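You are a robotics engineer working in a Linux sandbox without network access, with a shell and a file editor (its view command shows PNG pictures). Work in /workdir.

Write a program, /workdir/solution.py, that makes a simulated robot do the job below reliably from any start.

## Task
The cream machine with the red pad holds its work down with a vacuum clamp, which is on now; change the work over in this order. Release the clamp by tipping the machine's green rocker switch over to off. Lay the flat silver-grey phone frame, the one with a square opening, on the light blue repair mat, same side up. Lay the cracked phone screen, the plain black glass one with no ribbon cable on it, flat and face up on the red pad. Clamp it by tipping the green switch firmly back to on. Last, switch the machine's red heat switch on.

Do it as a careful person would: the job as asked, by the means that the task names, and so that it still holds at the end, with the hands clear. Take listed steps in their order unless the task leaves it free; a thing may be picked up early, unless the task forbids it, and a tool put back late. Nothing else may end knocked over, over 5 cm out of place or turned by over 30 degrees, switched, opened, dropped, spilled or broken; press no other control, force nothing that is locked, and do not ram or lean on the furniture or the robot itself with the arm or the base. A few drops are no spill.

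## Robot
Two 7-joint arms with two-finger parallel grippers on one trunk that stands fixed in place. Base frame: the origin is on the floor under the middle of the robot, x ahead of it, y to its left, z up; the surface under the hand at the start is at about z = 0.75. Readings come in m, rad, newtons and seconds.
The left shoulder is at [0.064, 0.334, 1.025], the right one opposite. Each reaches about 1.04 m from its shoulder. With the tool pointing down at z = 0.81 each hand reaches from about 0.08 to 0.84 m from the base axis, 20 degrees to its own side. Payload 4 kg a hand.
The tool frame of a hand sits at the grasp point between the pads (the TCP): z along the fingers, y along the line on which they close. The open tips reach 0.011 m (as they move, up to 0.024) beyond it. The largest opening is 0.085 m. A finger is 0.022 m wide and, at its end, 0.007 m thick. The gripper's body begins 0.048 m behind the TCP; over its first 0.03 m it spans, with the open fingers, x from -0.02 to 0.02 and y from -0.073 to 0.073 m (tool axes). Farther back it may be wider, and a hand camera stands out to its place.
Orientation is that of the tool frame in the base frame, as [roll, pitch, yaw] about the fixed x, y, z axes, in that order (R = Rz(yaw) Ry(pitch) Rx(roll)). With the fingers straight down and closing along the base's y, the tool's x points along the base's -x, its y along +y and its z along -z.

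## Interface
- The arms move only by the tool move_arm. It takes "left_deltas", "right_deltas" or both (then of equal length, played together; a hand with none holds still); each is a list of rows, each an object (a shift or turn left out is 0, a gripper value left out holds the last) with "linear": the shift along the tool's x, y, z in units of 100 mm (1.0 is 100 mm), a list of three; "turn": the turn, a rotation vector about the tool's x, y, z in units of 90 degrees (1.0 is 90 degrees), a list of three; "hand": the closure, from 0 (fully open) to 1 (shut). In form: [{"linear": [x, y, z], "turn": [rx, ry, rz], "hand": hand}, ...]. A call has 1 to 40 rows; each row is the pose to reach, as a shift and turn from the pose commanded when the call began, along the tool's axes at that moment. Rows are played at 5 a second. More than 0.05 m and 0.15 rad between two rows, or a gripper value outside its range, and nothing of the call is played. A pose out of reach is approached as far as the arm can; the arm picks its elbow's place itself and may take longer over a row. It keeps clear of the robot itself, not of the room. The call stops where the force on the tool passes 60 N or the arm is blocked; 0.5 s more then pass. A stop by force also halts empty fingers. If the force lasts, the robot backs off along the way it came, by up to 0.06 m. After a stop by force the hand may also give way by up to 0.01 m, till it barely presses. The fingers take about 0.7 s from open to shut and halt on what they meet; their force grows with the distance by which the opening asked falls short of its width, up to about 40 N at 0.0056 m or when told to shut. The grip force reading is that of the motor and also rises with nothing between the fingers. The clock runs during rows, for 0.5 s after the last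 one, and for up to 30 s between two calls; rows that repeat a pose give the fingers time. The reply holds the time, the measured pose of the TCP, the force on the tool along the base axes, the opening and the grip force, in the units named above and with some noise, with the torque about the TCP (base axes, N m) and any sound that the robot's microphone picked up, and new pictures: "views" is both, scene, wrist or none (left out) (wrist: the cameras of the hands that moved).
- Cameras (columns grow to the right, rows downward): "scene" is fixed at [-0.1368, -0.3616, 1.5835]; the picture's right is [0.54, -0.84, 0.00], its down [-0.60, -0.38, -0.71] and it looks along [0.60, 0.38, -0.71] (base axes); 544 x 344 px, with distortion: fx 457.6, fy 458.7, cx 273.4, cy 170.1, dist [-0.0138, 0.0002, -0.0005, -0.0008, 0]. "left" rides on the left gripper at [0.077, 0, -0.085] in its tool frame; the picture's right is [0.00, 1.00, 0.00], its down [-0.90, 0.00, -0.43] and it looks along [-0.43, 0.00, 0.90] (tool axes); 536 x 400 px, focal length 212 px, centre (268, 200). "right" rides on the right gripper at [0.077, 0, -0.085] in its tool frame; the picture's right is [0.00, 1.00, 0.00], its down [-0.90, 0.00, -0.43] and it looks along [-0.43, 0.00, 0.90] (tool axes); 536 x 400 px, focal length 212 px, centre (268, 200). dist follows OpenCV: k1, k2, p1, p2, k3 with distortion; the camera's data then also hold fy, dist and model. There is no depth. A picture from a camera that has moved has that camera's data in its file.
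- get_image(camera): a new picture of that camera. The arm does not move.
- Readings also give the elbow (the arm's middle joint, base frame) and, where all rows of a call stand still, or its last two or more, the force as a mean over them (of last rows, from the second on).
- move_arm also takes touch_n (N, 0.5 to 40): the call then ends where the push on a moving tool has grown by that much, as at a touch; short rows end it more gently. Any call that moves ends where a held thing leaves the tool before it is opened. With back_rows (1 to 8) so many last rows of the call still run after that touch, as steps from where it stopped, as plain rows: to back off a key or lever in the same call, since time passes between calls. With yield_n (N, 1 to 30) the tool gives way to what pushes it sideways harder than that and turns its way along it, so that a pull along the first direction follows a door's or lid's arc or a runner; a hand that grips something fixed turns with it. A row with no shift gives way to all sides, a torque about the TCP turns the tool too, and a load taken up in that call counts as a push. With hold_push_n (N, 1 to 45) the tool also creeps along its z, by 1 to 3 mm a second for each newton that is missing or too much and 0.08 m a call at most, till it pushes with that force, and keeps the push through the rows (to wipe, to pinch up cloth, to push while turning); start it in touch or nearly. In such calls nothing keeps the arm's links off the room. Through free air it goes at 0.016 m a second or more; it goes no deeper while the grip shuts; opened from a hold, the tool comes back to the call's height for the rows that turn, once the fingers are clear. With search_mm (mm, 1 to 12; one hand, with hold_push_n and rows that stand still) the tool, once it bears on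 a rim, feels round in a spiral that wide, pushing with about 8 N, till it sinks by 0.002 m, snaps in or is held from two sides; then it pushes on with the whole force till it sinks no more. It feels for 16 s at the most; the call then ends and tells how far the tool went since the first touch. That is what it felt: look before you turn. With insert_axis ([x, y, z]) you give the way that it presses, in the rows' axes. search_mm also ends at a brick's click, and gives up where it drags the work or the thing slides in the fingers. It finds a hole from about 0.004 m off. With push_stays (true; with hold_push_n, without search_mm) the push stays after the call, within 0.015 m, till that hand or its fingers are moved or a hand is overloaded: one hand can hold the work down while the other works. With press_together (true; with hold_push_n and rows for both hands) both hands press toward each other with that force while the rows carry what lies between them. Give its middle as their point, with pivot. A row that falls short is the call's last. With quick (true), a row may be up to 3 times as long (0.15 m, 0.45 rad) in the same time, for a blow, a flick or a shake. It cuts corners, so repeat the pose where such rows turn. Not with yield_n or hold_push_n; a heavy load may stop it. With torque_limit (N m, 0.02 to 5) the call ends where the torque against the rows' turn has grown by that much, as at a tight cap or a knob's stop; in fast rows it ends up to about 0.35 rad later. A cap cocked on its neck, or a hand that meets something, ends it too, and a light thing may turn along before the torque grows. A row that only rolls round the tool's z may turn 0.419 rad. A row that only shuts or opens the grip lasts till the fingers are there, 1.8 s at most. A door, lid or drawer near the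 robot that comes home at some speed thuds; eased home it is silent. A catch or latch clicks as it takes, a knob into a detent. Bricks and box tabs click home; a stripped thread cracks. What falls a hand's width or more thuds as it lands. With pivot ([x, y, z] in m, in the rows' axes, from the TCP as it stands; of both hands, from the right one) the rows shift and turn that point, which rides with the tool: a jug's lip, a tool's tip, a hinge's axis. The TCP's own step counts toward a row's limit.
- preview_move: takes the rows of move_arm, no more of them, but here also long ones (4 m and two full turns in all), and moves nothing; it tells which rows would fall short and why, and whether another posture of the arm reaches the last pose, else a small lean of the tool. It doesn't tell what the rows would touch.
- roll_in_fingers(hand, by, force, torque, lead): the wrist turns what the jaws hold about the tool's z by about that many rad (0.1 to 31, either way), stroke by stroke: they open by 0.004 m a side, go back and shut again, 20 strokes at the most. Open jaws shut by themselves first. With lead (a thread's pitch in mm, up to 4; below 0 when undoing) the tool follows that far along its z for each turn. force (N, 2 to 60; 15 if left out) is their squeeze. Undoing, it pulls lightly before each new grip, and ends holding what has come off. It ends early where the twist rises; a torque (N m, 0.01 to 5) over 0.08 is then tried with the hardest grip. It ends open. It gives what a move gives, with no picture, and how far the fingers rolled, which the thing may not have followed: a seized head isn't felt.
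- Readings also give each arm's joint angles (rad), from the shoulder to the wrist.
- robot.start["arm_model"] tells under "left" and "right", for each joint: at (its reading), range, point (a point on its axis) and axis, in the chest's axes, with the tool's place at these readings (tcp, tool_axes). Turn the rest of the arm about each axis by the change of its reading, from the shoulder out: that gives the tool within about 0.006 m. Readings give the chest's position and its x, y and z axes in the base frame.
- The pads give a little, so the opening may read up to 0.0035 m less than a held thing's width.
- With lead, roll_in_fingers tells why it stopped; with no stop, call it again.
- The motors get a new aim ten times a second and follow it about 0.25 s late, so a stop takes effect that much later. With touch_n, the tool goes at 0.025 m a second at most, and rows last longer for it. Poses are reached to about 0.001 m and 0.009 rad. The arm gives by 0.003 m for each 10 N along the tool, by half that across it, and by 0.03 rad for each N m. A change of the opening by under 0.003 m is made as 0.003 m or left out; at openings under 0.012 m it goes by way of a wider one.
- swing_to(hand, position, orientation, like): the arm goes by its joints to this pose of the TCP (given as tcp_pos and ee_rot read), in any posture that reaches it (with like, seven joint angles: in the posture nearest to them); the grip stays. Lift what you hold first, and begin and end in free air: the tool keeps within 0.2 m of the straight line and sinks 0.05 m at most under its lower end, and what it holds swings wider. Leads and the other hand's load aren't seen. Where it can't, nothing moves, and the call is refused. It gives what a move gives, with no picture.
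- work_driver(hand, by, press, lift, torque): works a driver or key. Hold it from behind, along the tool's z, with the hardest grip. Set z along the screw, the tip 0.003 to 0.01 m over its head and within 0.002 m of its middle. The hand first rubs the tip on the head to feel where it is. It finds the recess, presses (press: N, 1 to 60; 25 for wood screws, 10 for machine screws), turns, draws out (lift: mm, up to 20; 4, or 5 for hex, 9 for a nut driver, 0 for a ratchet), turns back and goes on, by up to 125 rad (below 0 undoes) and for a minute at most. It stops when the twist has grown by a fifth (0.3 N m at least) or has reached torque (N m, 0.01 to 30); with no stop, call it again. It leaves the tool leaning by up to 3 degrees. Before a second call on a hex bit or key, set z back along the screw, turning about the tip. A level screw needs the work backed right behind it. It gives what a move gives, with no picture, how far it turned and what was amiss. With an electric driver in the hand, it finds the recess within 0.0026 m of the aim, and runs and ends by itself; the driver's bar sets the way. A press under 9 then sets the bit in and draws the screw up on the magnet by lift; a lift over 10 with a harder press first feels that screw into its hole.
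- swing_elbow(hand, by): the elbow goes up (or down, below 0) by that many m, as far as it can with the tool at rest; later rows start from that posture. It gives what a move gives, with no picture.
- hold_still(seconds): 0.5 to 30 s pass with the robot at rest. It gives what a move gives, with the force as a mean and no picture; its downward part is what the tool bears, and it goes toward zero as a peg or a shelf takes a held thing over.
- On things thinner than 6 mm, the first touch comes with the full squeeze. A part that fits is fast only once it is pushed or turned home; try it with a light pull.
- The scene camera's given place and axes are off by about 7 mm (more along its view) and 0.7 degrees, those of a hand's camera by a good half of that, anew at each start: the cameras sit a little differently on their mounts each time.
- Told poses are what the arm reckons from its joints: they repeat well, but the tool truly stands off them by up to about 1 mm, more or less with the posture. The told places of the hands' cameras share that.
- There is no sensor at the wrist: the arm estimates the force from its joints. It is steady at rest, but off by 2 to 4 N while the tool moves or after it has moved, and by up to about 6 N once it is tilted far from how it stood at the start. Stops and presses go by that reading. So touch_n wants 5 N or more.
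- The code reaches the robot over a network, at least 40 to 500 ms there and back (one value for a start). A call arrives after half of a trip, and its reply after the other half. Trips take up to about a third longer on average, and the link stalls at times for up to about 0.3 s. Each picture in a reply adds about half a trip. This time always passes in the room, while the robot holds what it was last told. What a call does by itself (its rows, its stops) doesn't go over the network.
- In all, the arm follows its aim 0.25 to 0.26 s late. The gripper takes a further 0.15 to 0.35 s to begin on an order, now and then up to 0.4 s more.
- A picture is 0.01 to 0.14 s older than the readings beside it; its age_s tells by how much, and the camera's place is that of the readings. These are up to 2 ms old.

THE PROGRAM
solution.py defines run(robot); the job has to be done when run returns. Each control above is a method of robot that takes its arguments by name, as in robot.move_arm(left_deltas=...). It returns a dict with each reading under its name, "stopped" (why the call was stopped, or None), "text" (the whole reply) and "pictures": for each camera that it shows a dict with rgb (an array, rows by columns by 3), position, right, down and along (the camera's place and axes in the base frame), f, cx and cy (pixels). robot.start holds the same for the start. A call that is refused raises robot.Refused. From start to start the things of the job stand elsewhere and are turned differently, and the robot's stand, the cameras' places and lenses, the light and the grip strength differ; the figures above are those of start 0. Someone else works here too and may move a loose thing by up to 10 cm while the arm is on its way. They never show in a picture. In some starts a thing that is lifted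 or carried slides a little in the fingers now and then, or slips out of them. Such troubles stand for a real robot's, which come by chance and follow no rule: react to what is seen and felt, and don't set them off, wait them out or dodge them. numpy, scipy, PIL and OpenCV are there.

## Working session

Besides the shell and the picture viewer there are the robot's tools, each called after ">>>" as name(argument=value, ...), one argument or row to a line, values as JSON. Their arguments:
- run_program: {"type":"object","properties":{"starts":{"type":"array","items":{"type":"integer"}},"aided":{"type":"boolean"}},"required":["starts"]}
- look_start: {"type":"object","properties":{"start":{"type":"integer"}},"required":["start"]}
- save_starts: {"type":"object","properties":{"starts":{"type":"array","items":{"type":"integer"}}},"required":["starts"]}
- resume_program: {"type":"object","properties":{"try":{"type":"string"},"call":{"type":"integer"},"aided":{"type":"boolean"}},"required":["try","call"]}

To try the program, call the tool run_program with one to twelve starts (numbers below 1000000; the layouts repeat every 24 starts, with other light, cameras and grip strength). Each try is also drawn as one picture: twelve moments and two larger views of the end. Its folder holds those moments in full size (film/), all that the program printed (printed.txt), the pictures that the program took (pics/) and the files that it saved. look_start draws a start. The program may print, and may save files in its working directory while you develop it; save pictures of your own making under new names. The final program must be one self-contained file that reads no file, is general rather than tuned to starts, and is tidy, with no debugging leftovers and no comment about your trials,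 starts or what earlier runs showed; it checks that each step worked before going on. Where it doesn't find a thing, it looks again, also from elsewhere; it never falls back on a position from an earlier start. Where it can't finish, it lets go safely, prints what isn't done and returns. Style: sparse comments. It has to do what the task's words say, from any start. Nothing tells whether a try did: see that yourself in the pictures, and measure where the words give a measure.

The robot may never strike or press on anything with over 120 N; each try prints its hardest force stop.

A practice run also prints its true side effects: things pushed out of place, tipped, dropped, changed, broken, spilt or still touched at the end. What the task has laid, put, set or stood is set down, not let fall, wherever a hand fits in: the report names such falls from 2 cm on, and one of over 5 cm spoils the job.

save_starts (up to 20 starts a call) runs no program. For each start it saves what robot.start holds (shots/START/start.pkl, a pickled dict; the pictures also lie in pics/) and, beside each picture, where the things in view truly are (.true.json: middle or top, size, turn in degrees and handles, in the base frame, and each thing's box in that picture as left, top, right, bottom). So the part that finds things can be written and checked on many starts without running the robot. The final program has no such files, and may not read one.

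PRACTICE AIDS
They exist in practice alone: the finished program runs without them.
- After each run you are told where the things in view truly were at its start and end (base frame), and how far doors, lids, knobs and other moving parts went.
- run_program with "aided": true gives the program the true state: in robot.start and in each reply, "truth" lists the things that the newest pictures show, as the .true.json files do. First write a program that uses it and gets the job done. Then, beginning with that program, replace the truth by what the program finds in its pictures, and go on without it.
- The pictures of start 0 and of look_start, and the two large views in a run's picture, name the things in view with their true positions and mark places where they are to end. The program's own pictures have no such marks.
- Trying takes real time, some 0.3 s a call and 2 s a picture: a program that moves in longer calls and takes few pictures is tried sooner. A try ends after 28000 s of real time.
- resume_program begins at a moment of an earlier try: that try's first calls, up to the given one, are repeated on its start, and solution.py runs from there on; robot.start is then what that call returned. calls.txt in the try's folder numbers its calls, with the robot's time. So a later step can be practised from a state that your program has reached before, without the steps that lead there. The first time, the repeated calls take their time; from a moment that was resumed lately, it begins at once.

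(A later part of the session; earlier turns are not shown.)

```bash
cd /workdir; wc -l src/main.py; cat src/main.py
```

```text
844 src/main.py
"""Changes the work over on the heated screen separator, by the right hand and its camera."""
import itertools

import cv2
import numpy as np
from numpy.linalg import inv, norm
from scipy.ndimage import map_coordinates
from scipy.optimize import least_squares
from scipy.spatial.transform import Rotation

BENCH_Z = 0.75
MAT_Z = BENCH_Z + 0.003
PAD_Z = BENCH_Z + 0.080
SAFE_Z = PAD_Z + 0.043  # the tool passes over the machine from this height on
LOOKOUTS = [np.array((x, y)) for x in (0.40, 0.52) for y in (-0.25, -0.05, 0.13, 0.27, -0.45)]

# The machine's parts, from the middle of its pad; x points away from the control panel.
VACUUM_SWITCH = np.array([-0.100, 0.050, -0.016])
HEAT_SWITCH = np.array([-0.100, 0.080, -0.016])
DISPLAY = np.array([-0.100, -0.004, -0.022])

HALF_PLATE = np.array([0.080, 0.037])
FINGER = 0.013  # what an open finger takes up beside a plate

SHOULDER = np.array([0.064, -0.334, 1.025])
UPPER_ARM, FOREARM, HAND = 0.42, 0.314, 0.31
LEFT_PARKED = (0.33, 0.52, 1.15)
EASY_YAW = -np.pi / 2
EASY_POSTURE = [0, 0.3, -0.2, 1.3, 0, 1.6, 1.3]
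CAMERA_PITCH = 0.445  # the lean of the tool at which its camera looks straight down
GRIP_PITCHES = (0.44, 0.33, 0.22, -0.22)
HAND_POINTS = np.array([(x, y * side, z) for side in (-1, 0, 1) for xs, y, z in (
    ((-0.011, 0.011), 0.050, 0.005), ((-0.011, 0.011), 0.058, -0.020), ((-0.022, 0.022), 0.073, -0.050),
    ((-0.030, 0.100), 0.060, -0.080), ((-0.042, 0.042), 0.040, -0.110)) for x in xs])
# The part of the hand camera's picture that the gripper may cover, and the window between its open fingers.
GRIPPER = np.array([(0, 280), (150, 214), (386, 214), (536, 280), (536, 400), (0, 400)])
WINDOW = np.s_[:312, 212:324]


class Unfinished(Exception):
    pass


# Geometry: poses are 4x4 matrices.

def rigid(position=(0, 0, 0), turn=(0, 0, 0)):
    position, turn = np.broadcast_arrays(position, turn)
    pose = np.zeros(position.shape[:-1] + (4, 4))
    pose[..., :3, :3] = Rotation.from_rotvec(turn.astype(float)).as_matrix()
    pose[..., :3, 3] = position
    pose[..., 3, 3] = 1
    return pose


def shift(x=0.0, y=0.0, z=0.0):
    return rigid((x, y, z))


def level(position, yaw):
    return rigid(position, (0, 0, yaw))


ENDS = (level((0, 0, 0), 0), level((0, 0, 0), np.pi))


def at(pose, points=(0, 0, 0)):
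    return np.asarray(points) @ pose[:3, :3].T + pose[:3, 3]


def yaw_of(pose):
    """Heading, in a range that the wrist can turn through without meeting its stop."""
    return (np.arctan2(-pose[0, 1], pose[1, 1]) - 0.3) % (2 * np.pi) - 2 * np.pi + 0.3


def tilt_of(pose):
    return np.arccos(np.clip(pose[2, 2], -1, 1))


def turn_between(a, b):
    return Rotation.from_matrix(a[:3, :3].T @ b[:3, :3]).as_rotvec()


def spaced(length, step):
    return np.linspace(-length / 2, length / 2, max(2, round(length / step) + 1))


def patch(length, width, step, middle=(0, 0, 0)):
    return np.array([(x, y, 0) for x in spaced(length, step) for y in spaced(width, step)]) + middle


def outline(length, width, step, middle=(0, 0, 0), corner=0.008):
    """Points along a rectangle's sides, short of its corners, and their outward normals."""
    sides = [((x, s * width / 2, 0), (0, s, 0)) for s in (-1, 1) for x in spaced(length - 2 * corner, step)]
    ends = [((s * length / 2, y, 0), (s, 0, 0)) for s in (-1, 1) for y in spaced(width - 2 * corner, step)]
    points, normals = np.array(sides + ends).transpose(1, 0, 2)
    return np.array([points + middle, normals])


def ramp(value, low, high):
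    return np.clip((value - low) / (high - low), 0, 1)


# Vision

class Picture:
    """A hand camera's picture, sorted into colours. What the gripper hides reads as NaN."""

    def __init__(self, shot, mount_error, close_up=False):
        self.rgb = np.ascontiguousarray(shot['rgb'], np.uint8)
        self.lens = np.array([[shot['f'], 0, shot['cx'] - 0.5], [0, shot['f'], shot['cy'] - 0.5], [0, 0, 1]])
        self.told_pose = np.eye(4)
        self.told_pose[:3] = np.transpose([shot[key] for key in ('right', 'down', 'along', 'position')])
        self.pose = self.told_pose @ mount_error
        self.projection = self.lens @ inv(self.pose)[:3]

        rgb = cv2.GaussianBlur(self.rgb.astype(np.float32), (0, 0), 0.7)
        hue, saturation, value = cv2.split(cv2.cvtColor(rgb, cv2.COLOR_RGB2HSV))
        chroma = saturation * value

        def tint(middle, spread, least):
            off = abs((hue - middle + 180) % 360 - 180)
            return ramp(off, spread + 4, spread - 4) * ramp(chroma / (value + 25), least - 0.1, least + 0.1)

        colour = rgb @ np.float32([[1, 0, 0.1], [-1, -1, 0.15], [0, 1, 0.1]]) / 150
        self.layers = {
            'red': tint(2, 18, 0.35), 'amber': tint(35, 20, 0.35), 'green': tint(142, 28, 0.3),
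            'cyan': tint(194, 14, 0.42), 'plain': tint(208, 28, 0.42),
            'grey': ramp(chroma, 85, 45) * ramp(value, 20, 55),
            'black': ramp(chroma, 85, 35) * (1 - 0.7 * ramp(rgb.min(axis=2), 35, 90)),
            'glow': ramp(rgb[..., 0], 60, 220),
            'colour': colour, 'tone': np.dstack([colour[..., :2], np.sqrt(colour[..., 2])])}
        hidden = cv2.fillPoly(np.zeros(value.shape, np.uint8), [GRIPPER], 1) > 0
        hidden[WINDOW] &= close_up
        for layer in self.layers.values():
            layer[hidden] = np.nan

    def read(self, layer, poses, points):
        """The layer at a thing's points: one row for each of the poses it might have."""
        cameras = (self.projection @ poses.reshape(-1, 4, 4)).astype(np.float32)
        points = np.c_[points, np.ones(len(points))].T.astype(np.float32)
        u, v, depth = (cameras[:, row] @ points for row in range(3))
        depth = np.maximum(depth, 1e-3)
        return cv2.remap(self.layers[layer], u / depth, v / depth, cv2.INTER_LINEAR, borderValue=[np.nan] * 4)

    def pixel_size(self, pose):
        return norm(at(pose) - at(self.pose)) / self.lens[0, 0]

    def across(self, layer, poses, edge, gap):
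        points, normals = edge
        return self.read(layer, poses, points - gap * normals) - self.read(layer, poses, points + gap * normals)


def mean(values, unseen):
    return np.where(np.isnan(values), unseen, values).mean(axis=1)


class Thing:
    """A shape of known size, found by searching for the pose that scores best in a picture."""
    colour, spot = None, (0, 0, 0)  # a colour that it shows, and where
    heights, pitch = (), 0.01  # the planes that are searched, and how finely
    enough = 0.5
    freedom = (0.01, 0.01, 0, 0, 0, 0.1)
    try_both_ends = False

    def score(self, picture, poses, gap):
        raise NotImplementedError

    def fits(self, picture, pose):
        return self.score(picture, pose, 0.003)[0] > self.enough

    def refine(self, picture, pose, freedom):
        """A random search that closes in on its best tries."""
        random, limit = np.random.default_rng(0), np.multiply(freedom, 4)
        best = random.normal(size=(30, 6)) * freedom
        best -= best.mean(axis=0)
        for gap in np.repeat((0.008, 0.005, 0.003, 0.0015), 5):
            spread = random.normal(size=(300, 30)) @ (best - best.mean(axis=0)) / 5
            jitter = random.normal(size=(300, 6)) * freedom * gap * 10
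            tries = np.clip(best[:10].mean(axis=0) + spread + jitter, -limit, limit)
            scores = self.score(picture, pose @ rigid(tries[:, :3], tries[:, 3:]), gap)
            best = tries[np.argsort(-scores)[:30]]
        return pose @ rigid(*best[:10].mean(axis=0).reshape(2, 3))

    def guesses(self, picture, height, count=4):
        places = patch(0.7, 0.7, self.pitch, (*at(picture.pose)[:2], height + self.spot[2]))
        places = places[picture.read(self.colour, np.eye(4), places)[0] > 0.5]
        if not len(places):
            return
        poses = [level(places, yaw) @ rigid(np.negative(self.spot)) for yaw in np.radians(range(0, 360, 10))]
        scores = np.concatenate([self.score(picture, some, max(self.pitch, 0.008)) for some in poses])
        poses = np.concatenate(poses)
        for _ in range(count):
            if scores.max() > self.enough / 4:
                best = poses[scores.argmax()]
                reverse = self.try_both_ends & (poses[:, :3, 0] @ best[:3, 0] < 0)
                scores[(norm(poses[:, :3, 3] - at(best), axis=1) < 0.04) & ~reverse] = 0
                yield best

    def find(self, picture, *hints, possible=lambda pose: True):
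        guesses = [*hints, *(guess for height in self.heights for guess in self.guesses(picture, height))]
        found = [self.refine(picture, guess, self.freedom) for guess in guesses]
        found = [pose for pose in found if self.fits(picture, pose) and possible(pose)]
        return max(found, key=lambda pose: self.score(picture, pose, 0.002)[0], default=None)


class Machine(Thing):
    name, colour, spot, heights, pitch, enough = 'machine', 'green', VACUUM_SWITCH, (PAD_Z,), 0.005, 0.3
    pad = outline(0.104, 0.190, 0.008)
    rocker = outline(0.022, 0.014, 0.004, corner=0.003)

    def score(self, picture, poses, gap):
        score = np.sqrt(np.maximum(mean(picture.across('red', poses, self.pad, gap), 0.1), 0))
        for colour, middle in (('green', VACUUM_SWITCH), ('red', HEAT_SWITCH)):
            edge = mean(picture.across(colour, poses @ rigid(middle), self.rocker, min(gap, 0.005)), 0)
            score = score * np.maximum(edge, 0) ** 0.25
        return score


class Mat(Thing):
    name, colour, heights, pitch, enough = 'repair mat', 'cyan', (MAT_Z,), 0.02, 0.4
    size = (0.30, 0.45)
    flat_to = (0.080, 0.210)  # its trays and its ruler begin here
    edge = outline(*size, 0.015)
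    face = patch(0.28, 0.43, 0.04)

    def score(self, picture, poses, gap):
        edge = mean(picture.across('cyan', poses, self.edge, 2 * gap), 0.3)
        return edge * np.sqrt(mean(picture.read('cyan', poses, self.face), 0.7))


class Plate(Thing):
    """A flat phone part. Its pose is the middle of its top face, with x along its length."""
    spot, heights = (0.02, 0, 0), (MAT_Z, (MAT_Z + PAD_Z) / 2, PAD_Z)
    freedom = (0.012, 0.008, 0.015, 0.15, 0.35, 0.1)

    def __init__(self, name, colour, size, enough, opening=None):
        self.name, self.colour, self.enough = name, colour, enough
        self.length, self.width, self.thickness = size
        self.try_both_ends = opening is not None
        self.fine_edge = outline(self.length, self.width, 0.003)
        self.fine_face = patch(self.length - 0.010, self.width - 0.010, 0.003)
        if opening:
            length, width, middle = opening
            points, normals = outline(length, width, 0.003, (middle, 0, 0), 0.005)
            self.fine_edge = np.hstack([self.fine_edge, (points, -normals)])
            solid = abs(self.fine_face[:, :2] - (middle, 0)) > (length / 2 + 0.004, width / 2 + 0.004)
            self.fine_face = self.fine_face[solid.any(axis=1)]
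        self.edge, self.face = self.fine_edge[:, ::4], self.fine_face[::17]

    def score(self, picture, poses, gap):
        points, normals = self.edge
        step = picture.across('tone', poses, self.edge, gap)
        contrast = np.einsum('ijk,ijk->ij', step, step)
        within = picture.read(self.colour, poses, points - max(gap, 0.003) * normals)
        edge = mean(within * contrast / (contrast + 0.015), 0.4)
        return edge * mean(picture.read(self.colour, poses, self.face), 0.85) ** 2

    def edges_near(self, picture, pose):
        """Where along each normal of the outline the tone steps away from the plate's, and by how much."""
        points, normals = self.fine_edge
        pixel = picture.pixel_size(pose)
        offsets = np.arange(-3, 3.1, 0.25) * pixel
        tries, normals = np.vstack(points + offsets[:, None, None] * normals), np.tile(normals, (len(offsets), 1))
        steps = norm(picture.across('tone', pose, (tries, normals), pixel), axis=2)
        steps = (steps * picture.read(self.colour, pose, tries - 0.003 * normals)).reshape(len(offsets), -1)
        weights = np.nan_to_num(steps) ** 6 + 1e-12
        return offsets @ weights / weights.sum(axis=0), steps.max(axis=0)

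    def polish(self, pictures, pose, freedom):
        """Fits the outline to the edges in all of the pictures, allowing for blur that shifts them all alike."""
        def moved(change):
            return rigid(*(change[:6] * freedom).reshape(2, 3))

        def sights(picture):
            points, normals = self.fine_edge
            offsets, steps = self.edges_near(picture, pose)
            eyes = np.broadcast_to(at(inv(pose) @ picture.pose), points.shape)
            return np.array([points, normals, eyes, points + offsets[:, None] * normals])[:, steps > 0.08]

        def misfit(change, points, normals, eyes, edges):
            back = inv(moved(change))
            aside = np.cross(at(back, eyes) - points, np.cross(normals, (0, 0, 1)))
            misses = np.sum((at(back, edges) - points) * aside, axis=1) / norm(aside, axis=1)
            return np.r_[1000 * misses + 0.5 + 0.5 * np.tanh(change[6]), 0.3 * change]

        for _ in range(3):
            seen = tuple(np.hstack([sights(picture) for picture in pictures]))
            pose = pose @ moved(least_squares(misfit, np.zeros(7), args=seen, loss='cauchy', f_scale=0.4).x)
        return pose

    def refine(self, picture, pose, freedom):
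        return self.polish([picture], super().refine(picture, pose, freedom), freedom)

    def outlined(self, picture, pose, in_view):
        offsets, steps = self.edges_near(picture, pose)
        seen = ~np.isnan(steps)
        sharp = (steps > 0.05) & (abs(offsets + 0.0005) < max(1.3 * picture.pixel_size(pose), 0.0013))
        return seen.mean() > in_view and sharp.sum() > 0.75 * seen.sum()

    def fits(self, picture, pose):
        """The right colour, a sharp outline, and no amber ribbon cable as the spare displays have."""
        return (super().fits(picture, pose) and self.outlined(picture, pose, 0.85)
                and mean(picture.read('amber', pose, self.fine_face), 0)[0] < 0.01)

    def follow(self, picture, pose):
        """The pose measured anew in a close-up, which shows only one end; None if it isn't there."""
        seen = self.refine(picture, pose, (0.003, 0.003, 0.001, 0, 0, 0.03))
        return seen @ shift(z=at(inv(seen) @ pose)[2]) if self.outlined(picture, seen, 0.2) else None


MACHINE, MAT = Machine(), Mat()
FRAME = Plate('phone frame', 'grey', (0.158, 0.074, 0.0025), enough=0.55, opening=(0.060, 0.049, -0.030))
SCREEN = Plate('cracked screen', 'black', (0.160, 0.0735, 0.0017), enough=0.62)


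def settled(plate, pose):
    """The pose laid exactly flat if the plate rests on the bench, the mat or the pad."""
    for height in (MAT_Z, PAD_Z):
        if abs(pose[2, 3] - plate.thickness - height) < 0.005 and tilt_of(pose) < 0.04:
            return level((*at(pose)[:2], height + plate.thickness), yaw_of(pose))
    return pose


def depth_in(machine, points):
    """How far the deepest of the points lies inside the machine's body."""
< truncated lines 328-519 >
...idth + FINGER) * sin,
                     abs(np.einsum('ijk,ik->ij', apart, across)) - width * (1 + cos) - length * sin - FINGER)
    worst = np.minimum(np.maximum(gap, gap.T) / 2, np.minimum.outer(room, room))
    if worst.size and worst.max() > 0.004:
        return spots[list(np.unravel_index(worst.argmax(), worst.shape))]
    return None


# The job

class Job:
    def __init__(self, robot):
        self.robot = robot
        self.arm = Arm(robot, 'right')
        self.mount_error = np.eye(4)
        self.poses = {}  # where each thing was last seen
        self.held = None  # the pose of the held plate in the tool's frame
        self.doubted = np.eye(4)  # where a last look before gripping did not show the plate

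    # Looking

    def picture(self, close_up=False):
        return Picture(self.robot.get_image(camera='right')['pictures']['right'], self.mount_error, close_up)

    def look(self, target, distance):
        """A picture from above the target, or from as near there as the arm comfortably reaches."""
        view = viewing(target, distance)
        for _ in range(3):
            outward = to_wrist(view)
            view[:2, 3] += outward[:2] / norm(outward[:2]) * overreach(view) * np.sign(0.5 - norm(outward))
        view[2, 3] = max(view[2, 3], SAFE_Z)
        self.arm.rise(SAFE_Z)
        if self.arm.wrist_flipped or not self.arm.travel(view):
            self.arm.unwind()
            self.arm.travel(view)
        return self.picture()

    def look_down(self, place, height):
        return self.look(level((*place[:2], BENCH_Z), EASY_YAW), height)

    def find(self, thing, picture, *hints):
        if isinstance(thing, Plate):
            return thing.find(picture, *hints, possible=lambda pose: can_rest(thing, pose, self.poses[MACHINE]))
        return thing.find(picture, *hints)

    def sightings(self, thing):
        """Where the thing may be: where it was last seen, then what views along the bench show."""
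        near = at(self.arm.pose)[:2]
        places = LOOKOUTS
        if thing in self.poses:
            near = at(self.poses[thing])[:2]
            places = [near - (0, 0.04), *LOOKOUTS]
            yield self.poses[thing]
        for height in (0.36, 0.27):
            for place in sorted(places, key=lambda place: norm(place - near)):
                pose = self.find(thing, self.look_down(place, height))
                if pose is not None:
                    yield pose

    def locate(self, thing, view_of):
        """Finds the thing and measures it in a picture that is taken squarely on it."""
        for guess in self.sightings(thing):
            for _ in range(3):
                picture = view_of(guess)
                pose = self.find(thing, picture, guess)
                if pose is None:
                    break
                if close_to(pose, guess, 0.025, 0.25):
                    self.poses[thing] = pose
                    return pose, picture
                guess = pose
        raise Unfinished(f'the {thing.name} was not found')

    def locate_plate(self, plate):
        """As locate, with a second picture from aside to tell the plate's height and tilt."""
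        def easiest(targets):
            return min(targets, key=lambda target: self.awkwardness(viewing(target, 0.23)))

        pose, picture = self.locate(plate, lambda pose: self.look(easiest(pose @ end for end in ENDS), 0.23))
        facing = easiest(pose @ end for end in ENDS)
        aside = self.look(easiest(facing @ shift(0.09, side) for side in (-0.06, 0.06)), 0.23)
        self.poses[plate] = settled(plate, plate.polish([picture, aside], pose, plate.freedom))
        return self.poses[plate]

    def locate_machine(self):
        return self.locate(MACHINE, lambda machine: self.look_down(at(machine, (-0.045, -0.035, 0)), 0.27))

    def display(self):
        """How the machine's display glows, point by point."""
        machine, picture = self.locate_machine()
        return np.nan_to_num(picture.read('glow', machine, patch(0.020, 0.060, 0.0005, DISPLAY))).reshape(41, -1)

    def awkwardness(self, tool):
        return awkwardness(tool, self.poses[MACHINE])

    def get_ready(self):
        Arm(self.robot, 'left').move(level(LEFT_PARKED, 0.8) @ leaning(0))
        self.arm.unwind()
        for machine in self.sightings(MACHINE):
            self.poses[MACHINE] = machine
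            target = at(machine, (-0.02, 0.10, -0.01))
            pictures = [self.look_down(target + (0, side, 0), 0.33) for side in (-0.09, 0.12)]
            for yaw, lean in ((-0.2, -0.5), (-1.6, 0.5), (-3.0, -0.5), (-1.6, -0.5)):
                pictures.append(self.look(level(target, yaw) @ rigid(turn=(0, lean, 0)), 0.23))
            error = calibrate(pictures)
            if error is not None:
                self.mount_error = error
                return
        raise Unfinished('the hand camera could not be calibrated on the machine')

    # Switches

    def tip(self, switch, on, worked):
        """Presses one end of a rocker with the shut fingertips until the display shows the change."""
        before = self.display()
        for force in (10, 14, 18):
            end = self.poses[MACHINE] @ level(switch + (0.0165 if on else -0.0165, 0, 0), np.pi)
            press = end @ leaning(0) @ shift(z=-0.024)
            self.arm.open(0)
            if self.arm.travel(shift(z=0.045) @ press) and self.arm.move(shift(z=0.008) @ press, step=0.01):
                self.arm.move(shift(z=-0.012) @ press, step=0.001, touch_n=force)
            self.arm.rise(SAFE_Z + 0.01)
            self.arm.open()
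            if worked(before, self.display()):
                return
        raise Unfinished('the display does not show that the switch went over')

    def switch_vacuum(self, on):
        self.tip(VACUUM_SWITCH, on, lambda before, after: lit(after) == on)

    # Plates

    def choose_grip(self, plate, pose, goal, missed):
        """The easiest grip that suits both picking up and laying down, and which way round to lay the plate."""
        picture, options = self.picture(), []
        for offset, pitch, end, flip in itertools.product(spaced(0.09, 0.015), GRIP_PITCHES, ENDS, ENDS):
            grip = end @ edge_grip(plate, offset, pitch)
            clutter = 1 - mean(picture.read('plain', pose @ end @ shift(offset), FINGER_MARKS), 1)[0]
            cost = (self.awkwardness(pose @ grip) + self.awkwardness(goal @ flip @ grip)
                    + 40 * abs(offset) + abs(pitch - GRIP_PITCHES[0]) + 3 * clutter * (pose[2, 3] < MAT_Z + 0.025)
                    + 2 * sum(close_to(pose @ grip, tool, 0.02, 0.3) for tool in missed))
            options.append((cost, grip, goal @ flip))
        cost, grip, goal = min(options, key=lambda option: option[0])
        if cost > 25:
            raise Unfinished(f'the hand cannot get at the {plate.name}')
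        return grip, goal

    def lower(self, goal, direction, beyond):
        """Feels down to the goal and up to so much beyond it. Gives the height over the goal of a touch, or None."""
        height = None
        for force in (5, 7):
            if self.arm.move(rigid(-beyond * direction) @ goal, step=0.001, touch_n=force):
                return None
            height = (at(self.arm.pose) - at(goal)) @ direction
            if height < 0.011 - beyond:
                break
        return height

    def pick(self, plate, pose, grip):
        """Grips the plate by its long edges. False if it has gone from there or the fingers miss it."""
        up = pose[:3, 2]
        if not (self.arm.travel(rigid(0.08 * up) @ pose @ grip)
                and self.arm.move(rigid(0.014 * up) @ pose @ grip, step=0.01, touch_n=12)):
            return False
        closer = plate.follow(self.picture(close_up=True), pose)
        if closer is None and not close_to(pose, self.doubted, 0.005, 0.05):
            self.doubted = pose
            return False
        pose = pose if closer is None else closer
        self.arm.move(rigid(0.007 * up) @ pose @ grip, step=0.005, touch_n=12)
        touch = self.lower(pose @ grip, up, 0.011)
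        if touch is not None and touch > 0.005:
            return False
        self.arm.move(rigid((0.006 if touch is None else 0.0025) * up) @ self.arm.pose)
        self.arm.open(0.065)
        if abs(self.arm.width - plate.width) < 0.004:
            self.held = inv(self.arm.pose) @ pose
        return self.held is not None

    def way(self, start, goal):
        """The poses to carry a plate through: low over the bench, and squarely over the machine's side."""
        machine = self.poses[MACHINE]

        def over(pose):
            near_machine = depth_in(machine, [(*at(pose)[:2], BENCH_Z)]) > -0.092
            return level((*at(pose)[:2], PAD_Z + 0.018 if near_machine else BENCH_Z + 0.04), yaw_of(pose))

        low, high = sorted((over(start), over(goal)), key=lambda pose: pose[2, 3])
        step = []
        if high[2, 3] > low[2, 3]:
            side = np.sign(at(inv(machine) @ low)[1])
            yaw = min((yaw_of(self.pad() @ end) for end in ENDS), key=lambda yaw: abs(yaw - yaw_of(high)))
            step = [level((*at(machine, (0, side * out, 0))[:2], pose[2, 3]), yaw)
                    for out, pose in ((0.06, high), (0.21, high), (0.21, low))
                    if out > side * at(inv(machine) @ high)[1] - 0.03]
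            step = step if over(start)[2, 3] == high[2, 3] else step[::-1]
        lifted = shift(z=over(start)[2, 3] - start[2, 3]) @ start
        return [lifted, over(start), *step, over(goal), shift(z=0.014) @ goal]

    def carry(self, plate, goal):
        """Takes the held plate to the goal and sets it down. False if it gets away before that."""
        for pose in self.way(self.arm.pose @ self.held, goal):
            if close_to(self.arm.pose @ self.held, pose, 0.004, 0.03):
                continue
            arrived = self.arm.travel(pose @ inv(self.held), step=0.025)
            if not self.still_holds(plate):
                return False
            if not arrived:
                self.let_go()
                return False
        seen = plate.follow(self.picture(close_up=True), self.arm.pose @ self.held)
        if seen is not None and not close_to(seen, self.arm.pose @ self.held, 0.004, 0.05):
            self.held = inv(self.arm.pose) @ seen
        self.lower(goal @ inv(self.held), goal[:3, 2], 0.007)
        return self.still_holds(plate)

    def still_holds(self, plate):
        self.poses[plate] = self.arm.pose @ self.held
        if self.arm.width < plate.width - 0.005:
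            self.held = None
        return self.held is not None

    def let_go(self):
        """Sets whatever is held down where it is, and lifts the open hand clear."""
        if self.held is not None:
            self.arm.move(shift(z=BENCH_Z - self.arm.pose[2, 3]) @ self.arm.pose, step=0.003, touch_n=6)
        self.release()

    def release(self):
        self.arm.open()
        self.held = None
        self.arm.rise(SAFE_Z)

    def lay(self, plate, spot):
        """Lays the plate flat at the spot, and takes it up again until it is seen to lie there."""
        goal = spot @ shift(z=plate.thickness)
        pose, missed = self.locate_plate(plate), []
        for _ in range(14):
            grip, goal = self.choose_grip(plate, pose, goal, missed)
            if not self.pick(plate, pose, grip):
                missed.append(pose @ grip)
            set_down = self.held is not None and self.carry(plate, goal)
            self.release()
            pose = self.locate_plate(plate)
            if set_down and close_to(pose, goal, 0.006, 0.06):
                return
        raise Unfinished(f'the {plate.name} does not lie where it should')

    def pad(self):
        return self.poses[MACHINE] @ level((0, 0, 0), EASY_YAW)

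    def on_mat(self, plate, pose):
        rim = at(inv(self.poses[MAT]) @ pose, plate.edge[0])
        return (abs(rim) < np.divide((*MAT.size, 0), 2) + 0.007).all()

    def room_for_frame(self):
        """A clear spot on the mat. If there is none, the screen is first moved along the mat to make one."""
        for _ in range(3):
            mat, _ = self.locate(MAT, lambda pose: self.look_down(at(pose) - (0, 0.08, 0), 0.36))
            self.poses[MAT] = mat = mat @ ENDS[int(mat[0, 0] < 0)]
            pictures = [self.look_down(at(mat, (-0.05, side, 0)), 0.25) for side in (-0.14, 0.04)]
            screen = self.find(SCREEN, pictures[1])
            if screen is not None:
                self.poses[SCREEN] = screen
            for litter in (0.004, 0.010, 0.020):
                spots, room = free_spots(mat, pictures, litter)
                if len(spots):
                    return spots[room.argmax()]
                screen = self.locate_plate(SCREEN) if screen is None else screen
                pair = two_spots(*free_spots(mat, pictures, litter, screen))
                if pair is not None:
                    self.lay(SCREEN, min(pair, key=lambda spot: norm(at(spot) - at(screen))))
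                    break
        raise Unfinished('there is no room for the frame on the mat')

    # The steps

    def release_clamp(self):
        self.get_ready()
        self.switch_vacuum(False)

    def lay_frame(self):
        self.poses[FRAME] = self.pad()
        self.lay(FRAME, self.room_for_frame())

    def lay_screen(self):
        frame_spot = self.poses[FRAME] @ shift(z=-FRAME.thickness)
        self.lay(SCREEN, self.pad())
        frame = self.locate_plate(FRAME)
        if tilt_of(frame) > 0.06 or not self.on_mat(FRAME, frame):
            self.lay(FRAME, frame_spot)

    def clamp(self):
        for _ in range(3):
            self.switch_vacuum(True)
            if close_to(self.locate_plate(SCREEN), self.pad(), 0.012, 0.1):
                return
            self.switch_vacuum(False)
            self.lay_screen()
        raise Unfinished('the screen does not stay in the middle of the pad')

    def switch_heat_on(self):
        self.tip(HEAT_SWITCH, True, lambda before, after: lit(after) and not same_text(before, after))


def lit(display):
    return display.mean() > 0.05


def same_text(display, other):
    return cv2.matchTemplate(display, other[6:-6, 6:-6], cv2.TM_CCOEFF_NORMED).max() > 0.75


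def run(robot):
    job = Job(robot)
    steps = [('release the clamp', job.release_clamp),
             ('lay the frame on the mat', job.lay_frame),
             ('lay the screen on the pad', job.lay_screen),
             ('clamp the screen', job.clamp),
             ('switch the heat on', job.switch_heat_on)]
    for done, (_, step) in enumerate(steps):
        try:
            step()
        except Exception as trouble:
            job.let_go()
            print(f'Stopped: {trouble}. Not done: {", ".join(name for name, _ in steps[done:])}.')
            return
    print('Done: the frame is on the mat, the screen is clamped on the pad and the heat is on.')
```

```bash
cd /workdir; cat src/devtail.py; echo ------; cat src/droptail.py; echo -----; cat dev/brief.sh; echo ----; cat dev/show2.py; echo ----; cat dev/t12.py; echo ---; cat dev/ds.py; ls runs | tail -30
```

```text
# ---- development logging only ----
import pickle, time
_OUT = open('out.txt', 'w'); _LOG = []; _S = {'clock': 0, 'truth': {}}
np.set_printoptions(suppress=True, linewidth=200, precision=3)
def _o(*a): print('%6.1f' % _S['clock'], *a, file=_OUT, flush=True)
def _p(T): return 'None' if T is None else '%s y%.1f t%.1f' % (at(T).round(4), np.degrees(yaw_of(T)), np.degrees(tilt_of(T)))
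def _t(thing):
    t = _S['truth'].get({'phone frame': 'phone midframe', 'cracked screen': 'cracked phone screen', 'machine': 'separator pad', 'repair mat': 'silicone repair mat'}[thing.name])
    return '' if not t else 'TRUE %s %s %s' % (t.get('centre', t.get('top')), t['yaw'], t.get('tilt'))
def _wrap(owner, name, after):
    get, put = (owner.get, owner.__setitem__) if isinstance(owner, dict) else (lambda n: getattr(owner, n), lambda n, v: setattr(owner, n, v))
    f = get(name)
    def g(*a, **k):
        r = f(*a, **k); after(r, *a, **k); return r
    put(name, g)
def _note(r, self, reply):
    _S['clock'] = reply['clock']; _S['r'] = reply
    if reply.get('stopped'): _o('  stop', reply['stopped'][15:90].replace('(right hand): ', '').split(' on the tool changed')[0], at(self.pose).round(4), reply[self.side + '_contact_force'], 'w', self.width)
_wrap(Arm, 'note', _note)
_wrap(Arm, 'unwind', lambda r, s: _o('swing', _S['r']['right_joint angles']))
def _picture(self, close_up=False):
    r = self.robot.get_image(camera='right')
    _S['truth'] = {t['name']: t for t in r.get('truth') or []}
    _LOG.append(dict(tag='%d' % _S['clock'], side='right', pic=r['pictures']['right'], err=self.mount_error, truth=r.get('truth'), pose=self.arm.pose, q=_S['r']['right_joint angles']))
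    return Picture(r['pictures']['right'], self.mount_error, close_up)
Job.picture = _picture
_wrap(globals(), 'calibrate', lambda r, p: _o('calib', None if r is None else (at(r) * 1e3, turn_between(np.eye(4), r) * 1e3)))
_wrap(globals(), 'free_spots', lambda r, *a: _o('spots', a[2], len(r[0]), r[1].max() if len(r[1]) else 0))
_wrap(Job, 'locate', lambda r, s, thing, v: isinstance(thing, Plate) or _o('located #%d' % (len(_LOG) - 1), thing.name, _p(r[0]), _t(thing)))
_wrap(globals(), 'settled', lambda r, thing, pose: _o('located #%d' % (len(_LOG) - 2), thing.name, _p(pose), _t(thing)))
def _disp(r, s):
    _o('display %.3f' % r.mean(), '%.2f' % cv2.matchTemplate(r, _S['d'][6:-6, 6:-6], cv2.TM_CCOEFF_NORMED).max() if 'd' in _S and r.any() and _S['d'].any() else ''); _S['d'] = r
_wrap(Job, 'display', _disp)
_wrap(Job, 'lower', lambda r, *a, **k: _o('lower', r and round(r * 1e3, 1)))
_wrap(Job, 'choose_grip', lambda r, s, pl, pose, *a: _o('grip', _p(r[0]), '%+.2f' % r[0][2, 0], 'bend %.2f' % wrist_bend(pose @ r[0]), 'goal', _p(r[1])))
_wrap(Job, 'pick', lambda r, s, *a: _o('pick', r, s.arm.width, _S['r']['right_grip_force'], _S['r']['right_joint angles']))
_wrap(Job, 'carry', lambda r, s, *a: _o('carry', r, s.arm.width))
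def _ref(r, s, picture, pose, freedom, **k):
    if freedom is not s.freedom:
        d = inv(pose) @ r; _o('  refit #%d' % (len(_LOG) - 1), (at(d) * 1e3).round(1), np.degrees(turn_between(pose, r)).round(1), s.outlined(picture, r, .2), at(r).round(4), _t(s))
_wrap(Plate, 'refine', _ref)
_run = run
def run(robot):
    try: _run(robot)
    finally: pickle.dump(_LOG, open('log.pkl', 'wb'))
import traceback
_let_go = Job.let_go
def _lg(self): _o('LET GO', traceback.format_exc()[-600:]); _let_go(self)
Job.let_go = _lg
------

# ---- development only: let a plate go on its way, to practise the recovery ----
_travel = Arm.travel; _D = {'n': {}, 'plate': None, 'rng': None}
_carry = Job.carry
def _carry2(self, plate, *a):
    if _D['rng'] is None: _D['rng'] = np.random.default_rng(int(self.robot.start['pictures']['right']['rgb'].astype(int).sum()) + SEED)
    _D['plate'] = plate; _D['y'] = at(self.poses[MACHINE])[1] + _D['rng'].uniform(*RANGE)
    try: return _carry(self, plate, *a)
    finally: _D['plate'] = None
Job.carry = _carry2
def _travel2(self, goal, step=0.04):
    pl = _D['plate']
    if pl is not None and _D['n'].get(pl.name, 0) < DROPS:
        share = (_D['y'] - at(self.pose)[1]) / (at(goal)[1] - at(self.pose)[1] + 1e-9)
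        if 0 < share < 1:
            _D['n'][pl.name] = _D['n'].get(pl.name, 0) + 1
            mid = self.pose @ rigid(share * at(inv(self.pose) @ goal), share * turn_between(self.pose, goal))
            self.move(mid, step); self.open(0.08); self.open(0.065)
            _o('DROP', pl.name, at(mid))
            return False
    return _travel(self, goal, step)
Arm.travel = _travel2
-----
#!/bin/bash
# short account of the troubles in run folders
for d in "$@"; do echo "== $d"; grep -v "machine \[\|display\|stop [0-9]* the force\|calib\|spots\|repair mat\|refit.*True\|carry\|^ *File\|^    [a-z~ ]" $d/out.txt | tail -n +2 | awk '{ if ($0 ~ /False|left the|stop|DROP|swing|LET GO|Unfinished|Error/) on=1; if (on) print; if ($0 ~ /pick True/) on=0 }' | sed 's/the held thing left the tool; the commanded pose is now th./SLIP /; s/  */ /g' | cut -c1-135; done
----
import pickle,sys,cv2,glob
sys.path.insert(0,'/workdir/dev')
from mont import mont
ims=[]
for a in sys.argv[1:]:
    r,s,ks=a.split(':')
    L=pickle.load(open(f'/workdir/runs/{int(r):03d}_start{s}/log.pkl','rb'))
    for i in map(int,ks.split(',')):
        e=L[i]; im=e['pic']['rgb'][:,:,::-1].copy(); cv2.putText(im,f"{s}:{i} {e['tag']}",(5,390),0,0.6,(0,255,255),2); ims.append(im)
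cv2.imwrite('/workdir/dev/v.png',mont(ims,3 if len(ims)>4 else 2 if len(ims)>1 else 1))
----
import sys; sys.path.insert(0,'/workdir/dev')
from ds import *
from main import *
from t9 import feats
np.set_printoptions(suppress=True,precision=3,linewidth=200)
for a in sys.argv[2:]:
    r,s,k=a.split(':'); L=pickle.load(open(f'/workdir/runs/{int(r):03d}_start{s}/log.pkl','rb')); e=L[int(k)]
    pl=FRAME if sys.argv[1]=='f' else SCREEN
    p=Picture(e['pic'],L[-1]['err']); t=next(t for t in e['truth'] if t['name']==NAMES[pl.name]); print(a,t['centre'],t['yaw'],t['tilt'])
    for h in pl.heights:
        for g in pl.guesses(p,h):
            if norm(at(g)-t['centre'])>.07: continue
            f=pl.refine(p,g,pl.freedom); c=feats(pl,p,f)
            print('  ',at(g),at(f),'%.0f'%np.degrees(tilt_of(f)),'sharp %.2f amb %.3f sc %.2f'%(((c['steps']>.05)&(abs(c['off'])<1.3)).mean(),c['amb'],c['sc']),c['fits'])
---
import pickle,glob,sys,numpy as np
sys.path.insert(0,'/workdir/src')
NAMES={'phone frame':'phone midframe','cracked screen':'cracked phone screen'}
def entries(pat=('021','022','023')):
    for d in sorted(d for p in pat for d in glob.glob(f'/workdir/runs/{p}*')):
        L=pickle.load(open(d+'/log.pkl','rb'))
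        for i,e in enumerate(L):
            e['err']=L[-1]['err']; e['id']='%d:%s:%d'%(int(d.split('/')[-1][:3]),d.split('start')[1],i)
            e['T']={t['name']:t for t in e['truth'] or []}
            yield e
019_start4
019_start5
019_start6
019_start7
020_start16
020_start4
021_start10
021_start16
021_start8
021_start9
022_start11
022_start12
022_start13
022_start14
023_start15
023_start17
023_start18
023_start20
023_start21
023_start22
023_start23
023_start25
023_start26
023_start27
023_start29
023_start6
024_start11
024_start12
024_start21
024_start5
```

```bash
cd /workdir; sed -n 322,525p src/main.py
```

```text
def depth_in(machine, points):
    """How far the deepest of the points lies inside the machine's body."""
    x, y, z = at(inv(machine), points).T
    top = np.where(x > -0.06, 0, -0.012)
    return np.min([x + 0.14, 0.066 - x, 0.111 - abs(y), top - z], axis=0).max()


def can_rest(plate, pose, machine):
    """Whether the bench, the small things on it or the machine could hold the plate in this pose."""
    points = at(pose, plate.fine_face)
    low, high = points[:, 2].min() - BENCH_Z, points[:, 2].max() - BENCH_Z
    if low > 0.025:
        return abs(depth_in(machine, [at(pose)])) < 0.015
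    return low > -0.012 and (high < 0.04 or abs(depth_in(machine, points)) < 0.015)


def close_to(a, b, distance, angle):
    """Whether two poses agree, counting a half turn about the upright as none."""
    turns = [norm(turn_between(a, b @ end)) for end in ENDS]
    return norm(at(a) - at(b)) < distance and min(turns) < angle


def calibrate(pictures):
    """The camera's error on its mount: the one for which rays to the same feature meet."""
    sift = cv2.SIFT_create(1500, contrastThreshold=0.03, enable_precise_upscale=True)
    features = [sift.detectAndCompute(cv2.cvtColor(p.rgb, cv2.COLOR_RGB2GRAY), None) for p in pictures]
    cameras, rays = [], []
    for (a, (spots_a, looks_a)), (b, (spots_b, looks_b)) in itertools.combinations(zip(pictures, features), 2):
        for best, second in cv2.BFMatcher().knnMatch(looks_a, looks_b, 2):
            if best.distance < 0.78 * second.distance:
                cameras.append((a.told_pose, b.told_pose))
                rays.append(((*spots_a[best.queryIdx].pt, 1), (*spots_b[best.trainIdx].pt, 1)))
    cameras, rays = np.array(cameras), np.array(rays) @ inv(pictures[0].lens).T
    rays /= norm(rays, axis=2, keepdims=True)

    def misses(error):
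        true = cameras @ rigid(error[:3], error[3:])
        a, b = np.einsum('nkij,nkj->kni', true[..., :3, :3], rays)
        base = true[:, 1, :3, 3] - true[:, 0, :3, 3]
        lever = np.hypot(norm(np.cross(base, a), axis=1), norm(np.cross(base, b), axis=1))
        return np.sum(base * np.cross(a, b), axis=1) / lever * pictures[0].lens[0, 0]

    error, usual = np.zeros(6), np.repeat([0.004, 0.008], 3)
    for limit in (30, 3, 1, 0.8):
        good = abs(misses(error)) < limit
        error = least_squares(lambda e: np.r_[misses(e)[good], 0.3 * e / usual], error,
                              loss='soft_l1', f_scale=0.3, x_scale=usual).x
    return rigid(error[:3], error[3:]) if good.sum() > 100 else None


# The hand

def leaning(pitch):
    return rigid(turn=(0, np.pi + pitch, 0))


def edge_grip(plate, offset=0.0, pitch=GRIP_PITCHES[0]):
    """The tool in a plate's frame. Upright fingers ride over a plate; a leaning pad's corner gets its edge."""
    return shift(offset, 0, -plate.thickness) @ leaning(pitch) @ shift(0.011 * np.sign(pitch), 0, -0.0151)


FINGER_MARKS = np.vstack([patch(0.036, 0.008, 0.004, (0, side, 0)) for side in (-0.046, 0.046)])


def viewing(target, distance):
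    return target @ shift(z=distance) @ leaning(CAMERA_PITCH) @ shift(-0.077, 0, 0.085)


def to_wrist(tools):
    return tools[..., :3, 3] - HAND * tools[..., :3, 2] - SHOULDER


def overreach(tools):
    distance = norm(to_wrist(tools), axis=-1)
    return np.maximum(0, np.maximum(distance - 0.69, 0.28 - distance))


def wrist_bend(tool):
    """The angle between forearm and hand with the elbow up. A straight wrist steers and feels badly."""
    way = to_wrist(tool)
    reach = norm(way)
    dip = np.arccos(np.clip((reach ** 2 + FOREARM ** 2 - UPPER_ARM ** 2) / (2 * reach * FOREARM), -1, 1))
    dip -= np.arcsin(way[2] / reach)
    return np.arccos(tool[:3, 2] @ (*np.cos(dip) * way[:2] / norm(way[:2]), -np.sin(dip)))


def awkwardness(tool, machine):
    """A cost for a tool pose: large if it is hard to reach, infinite if it puts the hand into the machine."""
    if depth_in(machine, at(tool, HAND_POINTS)) > 0.003:
        return np.inf
    yaw, lean = yaw_of(tool), np.pi - tilt_of(tool)
    return (200 * overreach(tool) + 10 * max(0.5 - wrist_bend(tool), 0) + 30 * max(lean - 0.8, 0)
            + 0.5 * abs(yaw - EASY_YAW) + 10 * (not -5.4 < yaw < 0.15))


class Arm:
    def __init__(self, robot, side):
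        self.robot, self.side = robot, side
        self.note(robot.start)

    def note(self, reply):
        turn = Rotation.from_euler('xyz', reply[f'{self.side}_ee_rot']).as_rotvec()
        self.pose = rigid(reply[f'{self.side}_tcp_pos'], turn)
        self.width = reply[f'{self.side}_width']
        self.wrist_flipped = reply[f'{self.side}_joint angles'][5] < 0.05
        return not reply.get('stopped')

    def play(self, rows, **options):
        return self.note(self.robot.move_arm(**{f'{self.side}_deltas': rows}, **options))

    def open(self, width=0.085):
        self.play([{'hand': 1 - width / 0.085}])

    def move(self, goal, step=0.04, **options):
        """Goes straight to the goal and comes to rest. False if something stopped it."""
        for _ in range(4):
            way, turn = at(inv(self.pose) @ goal), turn_between(self.pose, goal)
            count = int(np.ceil(max(norm(way) / step, norm(turn) / 0.13, 1)))
            shares = np.minimum(np.arange(1, count + 3) / count, 1)[:40]
            rows = [{'linear': (share * way / 0.1).tolist(), 'turn': (share * turn / (np.pi / 2)).tolist()}
                    for share in shares]
            if not self.play(rows, **options):
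                return False
            if count <= 40:
                return True
        return False

    def rise(self, height):
        if self.pose[2, 3] < height - 0.005:
            self.move(shift(z=height - self.pose[2, 3]) @ self.pose, step=0.025)

    def travel(self, goal, step=0.04):
        """Like move, but a wide turn goes the way round that the wrist allows. False if it falls short."""
        turn = yaw_of(goal) - yaw_of(self.pose)
        if abs(turn) > 2.5:
            halfway = rigid(turn=(0, 0, turn / 2)) @ self.pose
            halfway[:3, 3] = (at(self.pose) + at(goal)) / 2
            if not self.move(halfway, step):
                return False
        return self.move(goal, step) and close_to(self.pose, goal, 0.008, 0.05)

    def unwind(self):
        """Goes high over the bench by the joints, into a posture with the elbow up and the wrist free to turn."""
        goal = viewing(level((*LOOKOUTS[0], BENCH_Z), EASY_YAW), 0.44)
        self.rise(goal[2, 3] - 0.08)
        try:
            self.note(self.robot.swing_to(hand=self.side, position=at(goal).tolist(), like=EASY_POSTURE,
                                          orientation=Rotation.from_matrix(goal[:3, :3]).as_euler('xyz').tolist()))
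        except self.robot.Refused:
            self.travel(goal)


# Room on the mat

def free_spots(mat, pictures, litter, vacated=None):
    """Poses at which a plate and the fingers beside it meet nothing, and the room around each."""
    cell = 0.002
    xs, ys = (spaced(side + 0.08, cell) for side in MAT.size)
    cells = np.stack(np.meshgrid(xs, ys, 0, indexing='ij'), axis=-1)[:, :, 0]
    inside = (np.divide(MAT.size, 2) - abs(cells[..., :2])).min(axis=2)
    colours = np.array([p.read('colour', mat @ rigid(cells[:, 0] * (1, 0, 0)), cells[0] * (0, 1, 0)) for p in pictures])
    bare = np.nanmedian(colours[:, inside > 0], axis=(0, 1))
    share = colours @ bare / (bare @ bare)
    odd = (share < 0.55) | (share * norm(bare) < 0.97 * norm(colours, axis=3))
    taken = (odd.any(axis=0) | np.isnan(share).all(axis=0)) & (inside > 0.007)
    inside = np.minimum(inside, (MAT.flat_to - cells[..., :2]).min(axis=2))
    if vacated is not None:
        taken &= (abs(at(inv(vacated) @ mat, cells)[..., :2]) > HALF_PLATE + 0.006).any(axis=2)
    _, blobs, sizes, _ = cv2.connectedComponentsWithStats(taken.astype(np.uint8))
    taken &= sizes[blobs, cv2.CC_STAT_AREA] * cell ** 2 > litter ** 2
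    clear = (cv2.distanceTransform((~taken).astype(np.uint8), cv2.DIST_L2, 5) - 0.5) * cell

    def least(values, spots, points):
        x, y = np.moveaxis(spots[:, :2, :3] @ points.T + spots[:, :2, 3:], 1, 0)
        return map_coordinates(values, [(x - xs[0]) / cell, (y - ys[0]) / cell], order=1, mode='nearest').min(axis=1)

    body = np.vstack([patch(0.14, 0.06, 0.01), outline(*2 * HALF_PLATE, 0.005, corner=0.004)[0]])
    fingers = patch(0.032, 0.100, 0.008, (0.011, 0, 0))
    middles = cells[::2, ::2][np.minimum(clear, inside)[::2, ::2] > HALF_PLATE[1]]
    spots = np.concatenate([level(middles, EASY_YAW - yaw_of(mat) + turn) for turn in spaced(2.8, 0.1)])
    spots = spots[overreach(mat @ spots @ edge_grip(FRAME)) == 0]
    room = np.minimum(least(np.minimum(clear, inside), spots, body), least(clear, spots, fingers))
    return mat @ spots[room > 0.003], room[room > 0.003]


def two_spots(spots, room):
    """The pair of spots that leaves most room all round, or None."""
    every = len(spots) // 1500 + 1
    spots, room = spots[::every], room[::every]
    along, across = spots[:, :2, 0], spots[:, :2, 1]
    apart = spots[None, :, :2, 3] - spots[:, None, :2, 3]
    cos, sin = abs(along @ along.T), abs(across @ along.T)
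    length, width = HALF_PLATE
    gap = np.maximum(abs(np.einsum('ijk,ik->ij', apart, along)) - length * (1 + cos) - (width + FINGER) * sin,
                     abs(np.einsum('ijk,ik->ij', apart, across)) - width * (1 + cos) - length * sin - FINGER)
    worst = np.minimum(np.maximum(gap, gap.T) / 2, np.minimum.outer(room, room))
    if worst.size and worst.max() > 0.004:
        return spots[list(np.unravel_index(worst.argmax(), worst.shape))]
    return None


# The job
```

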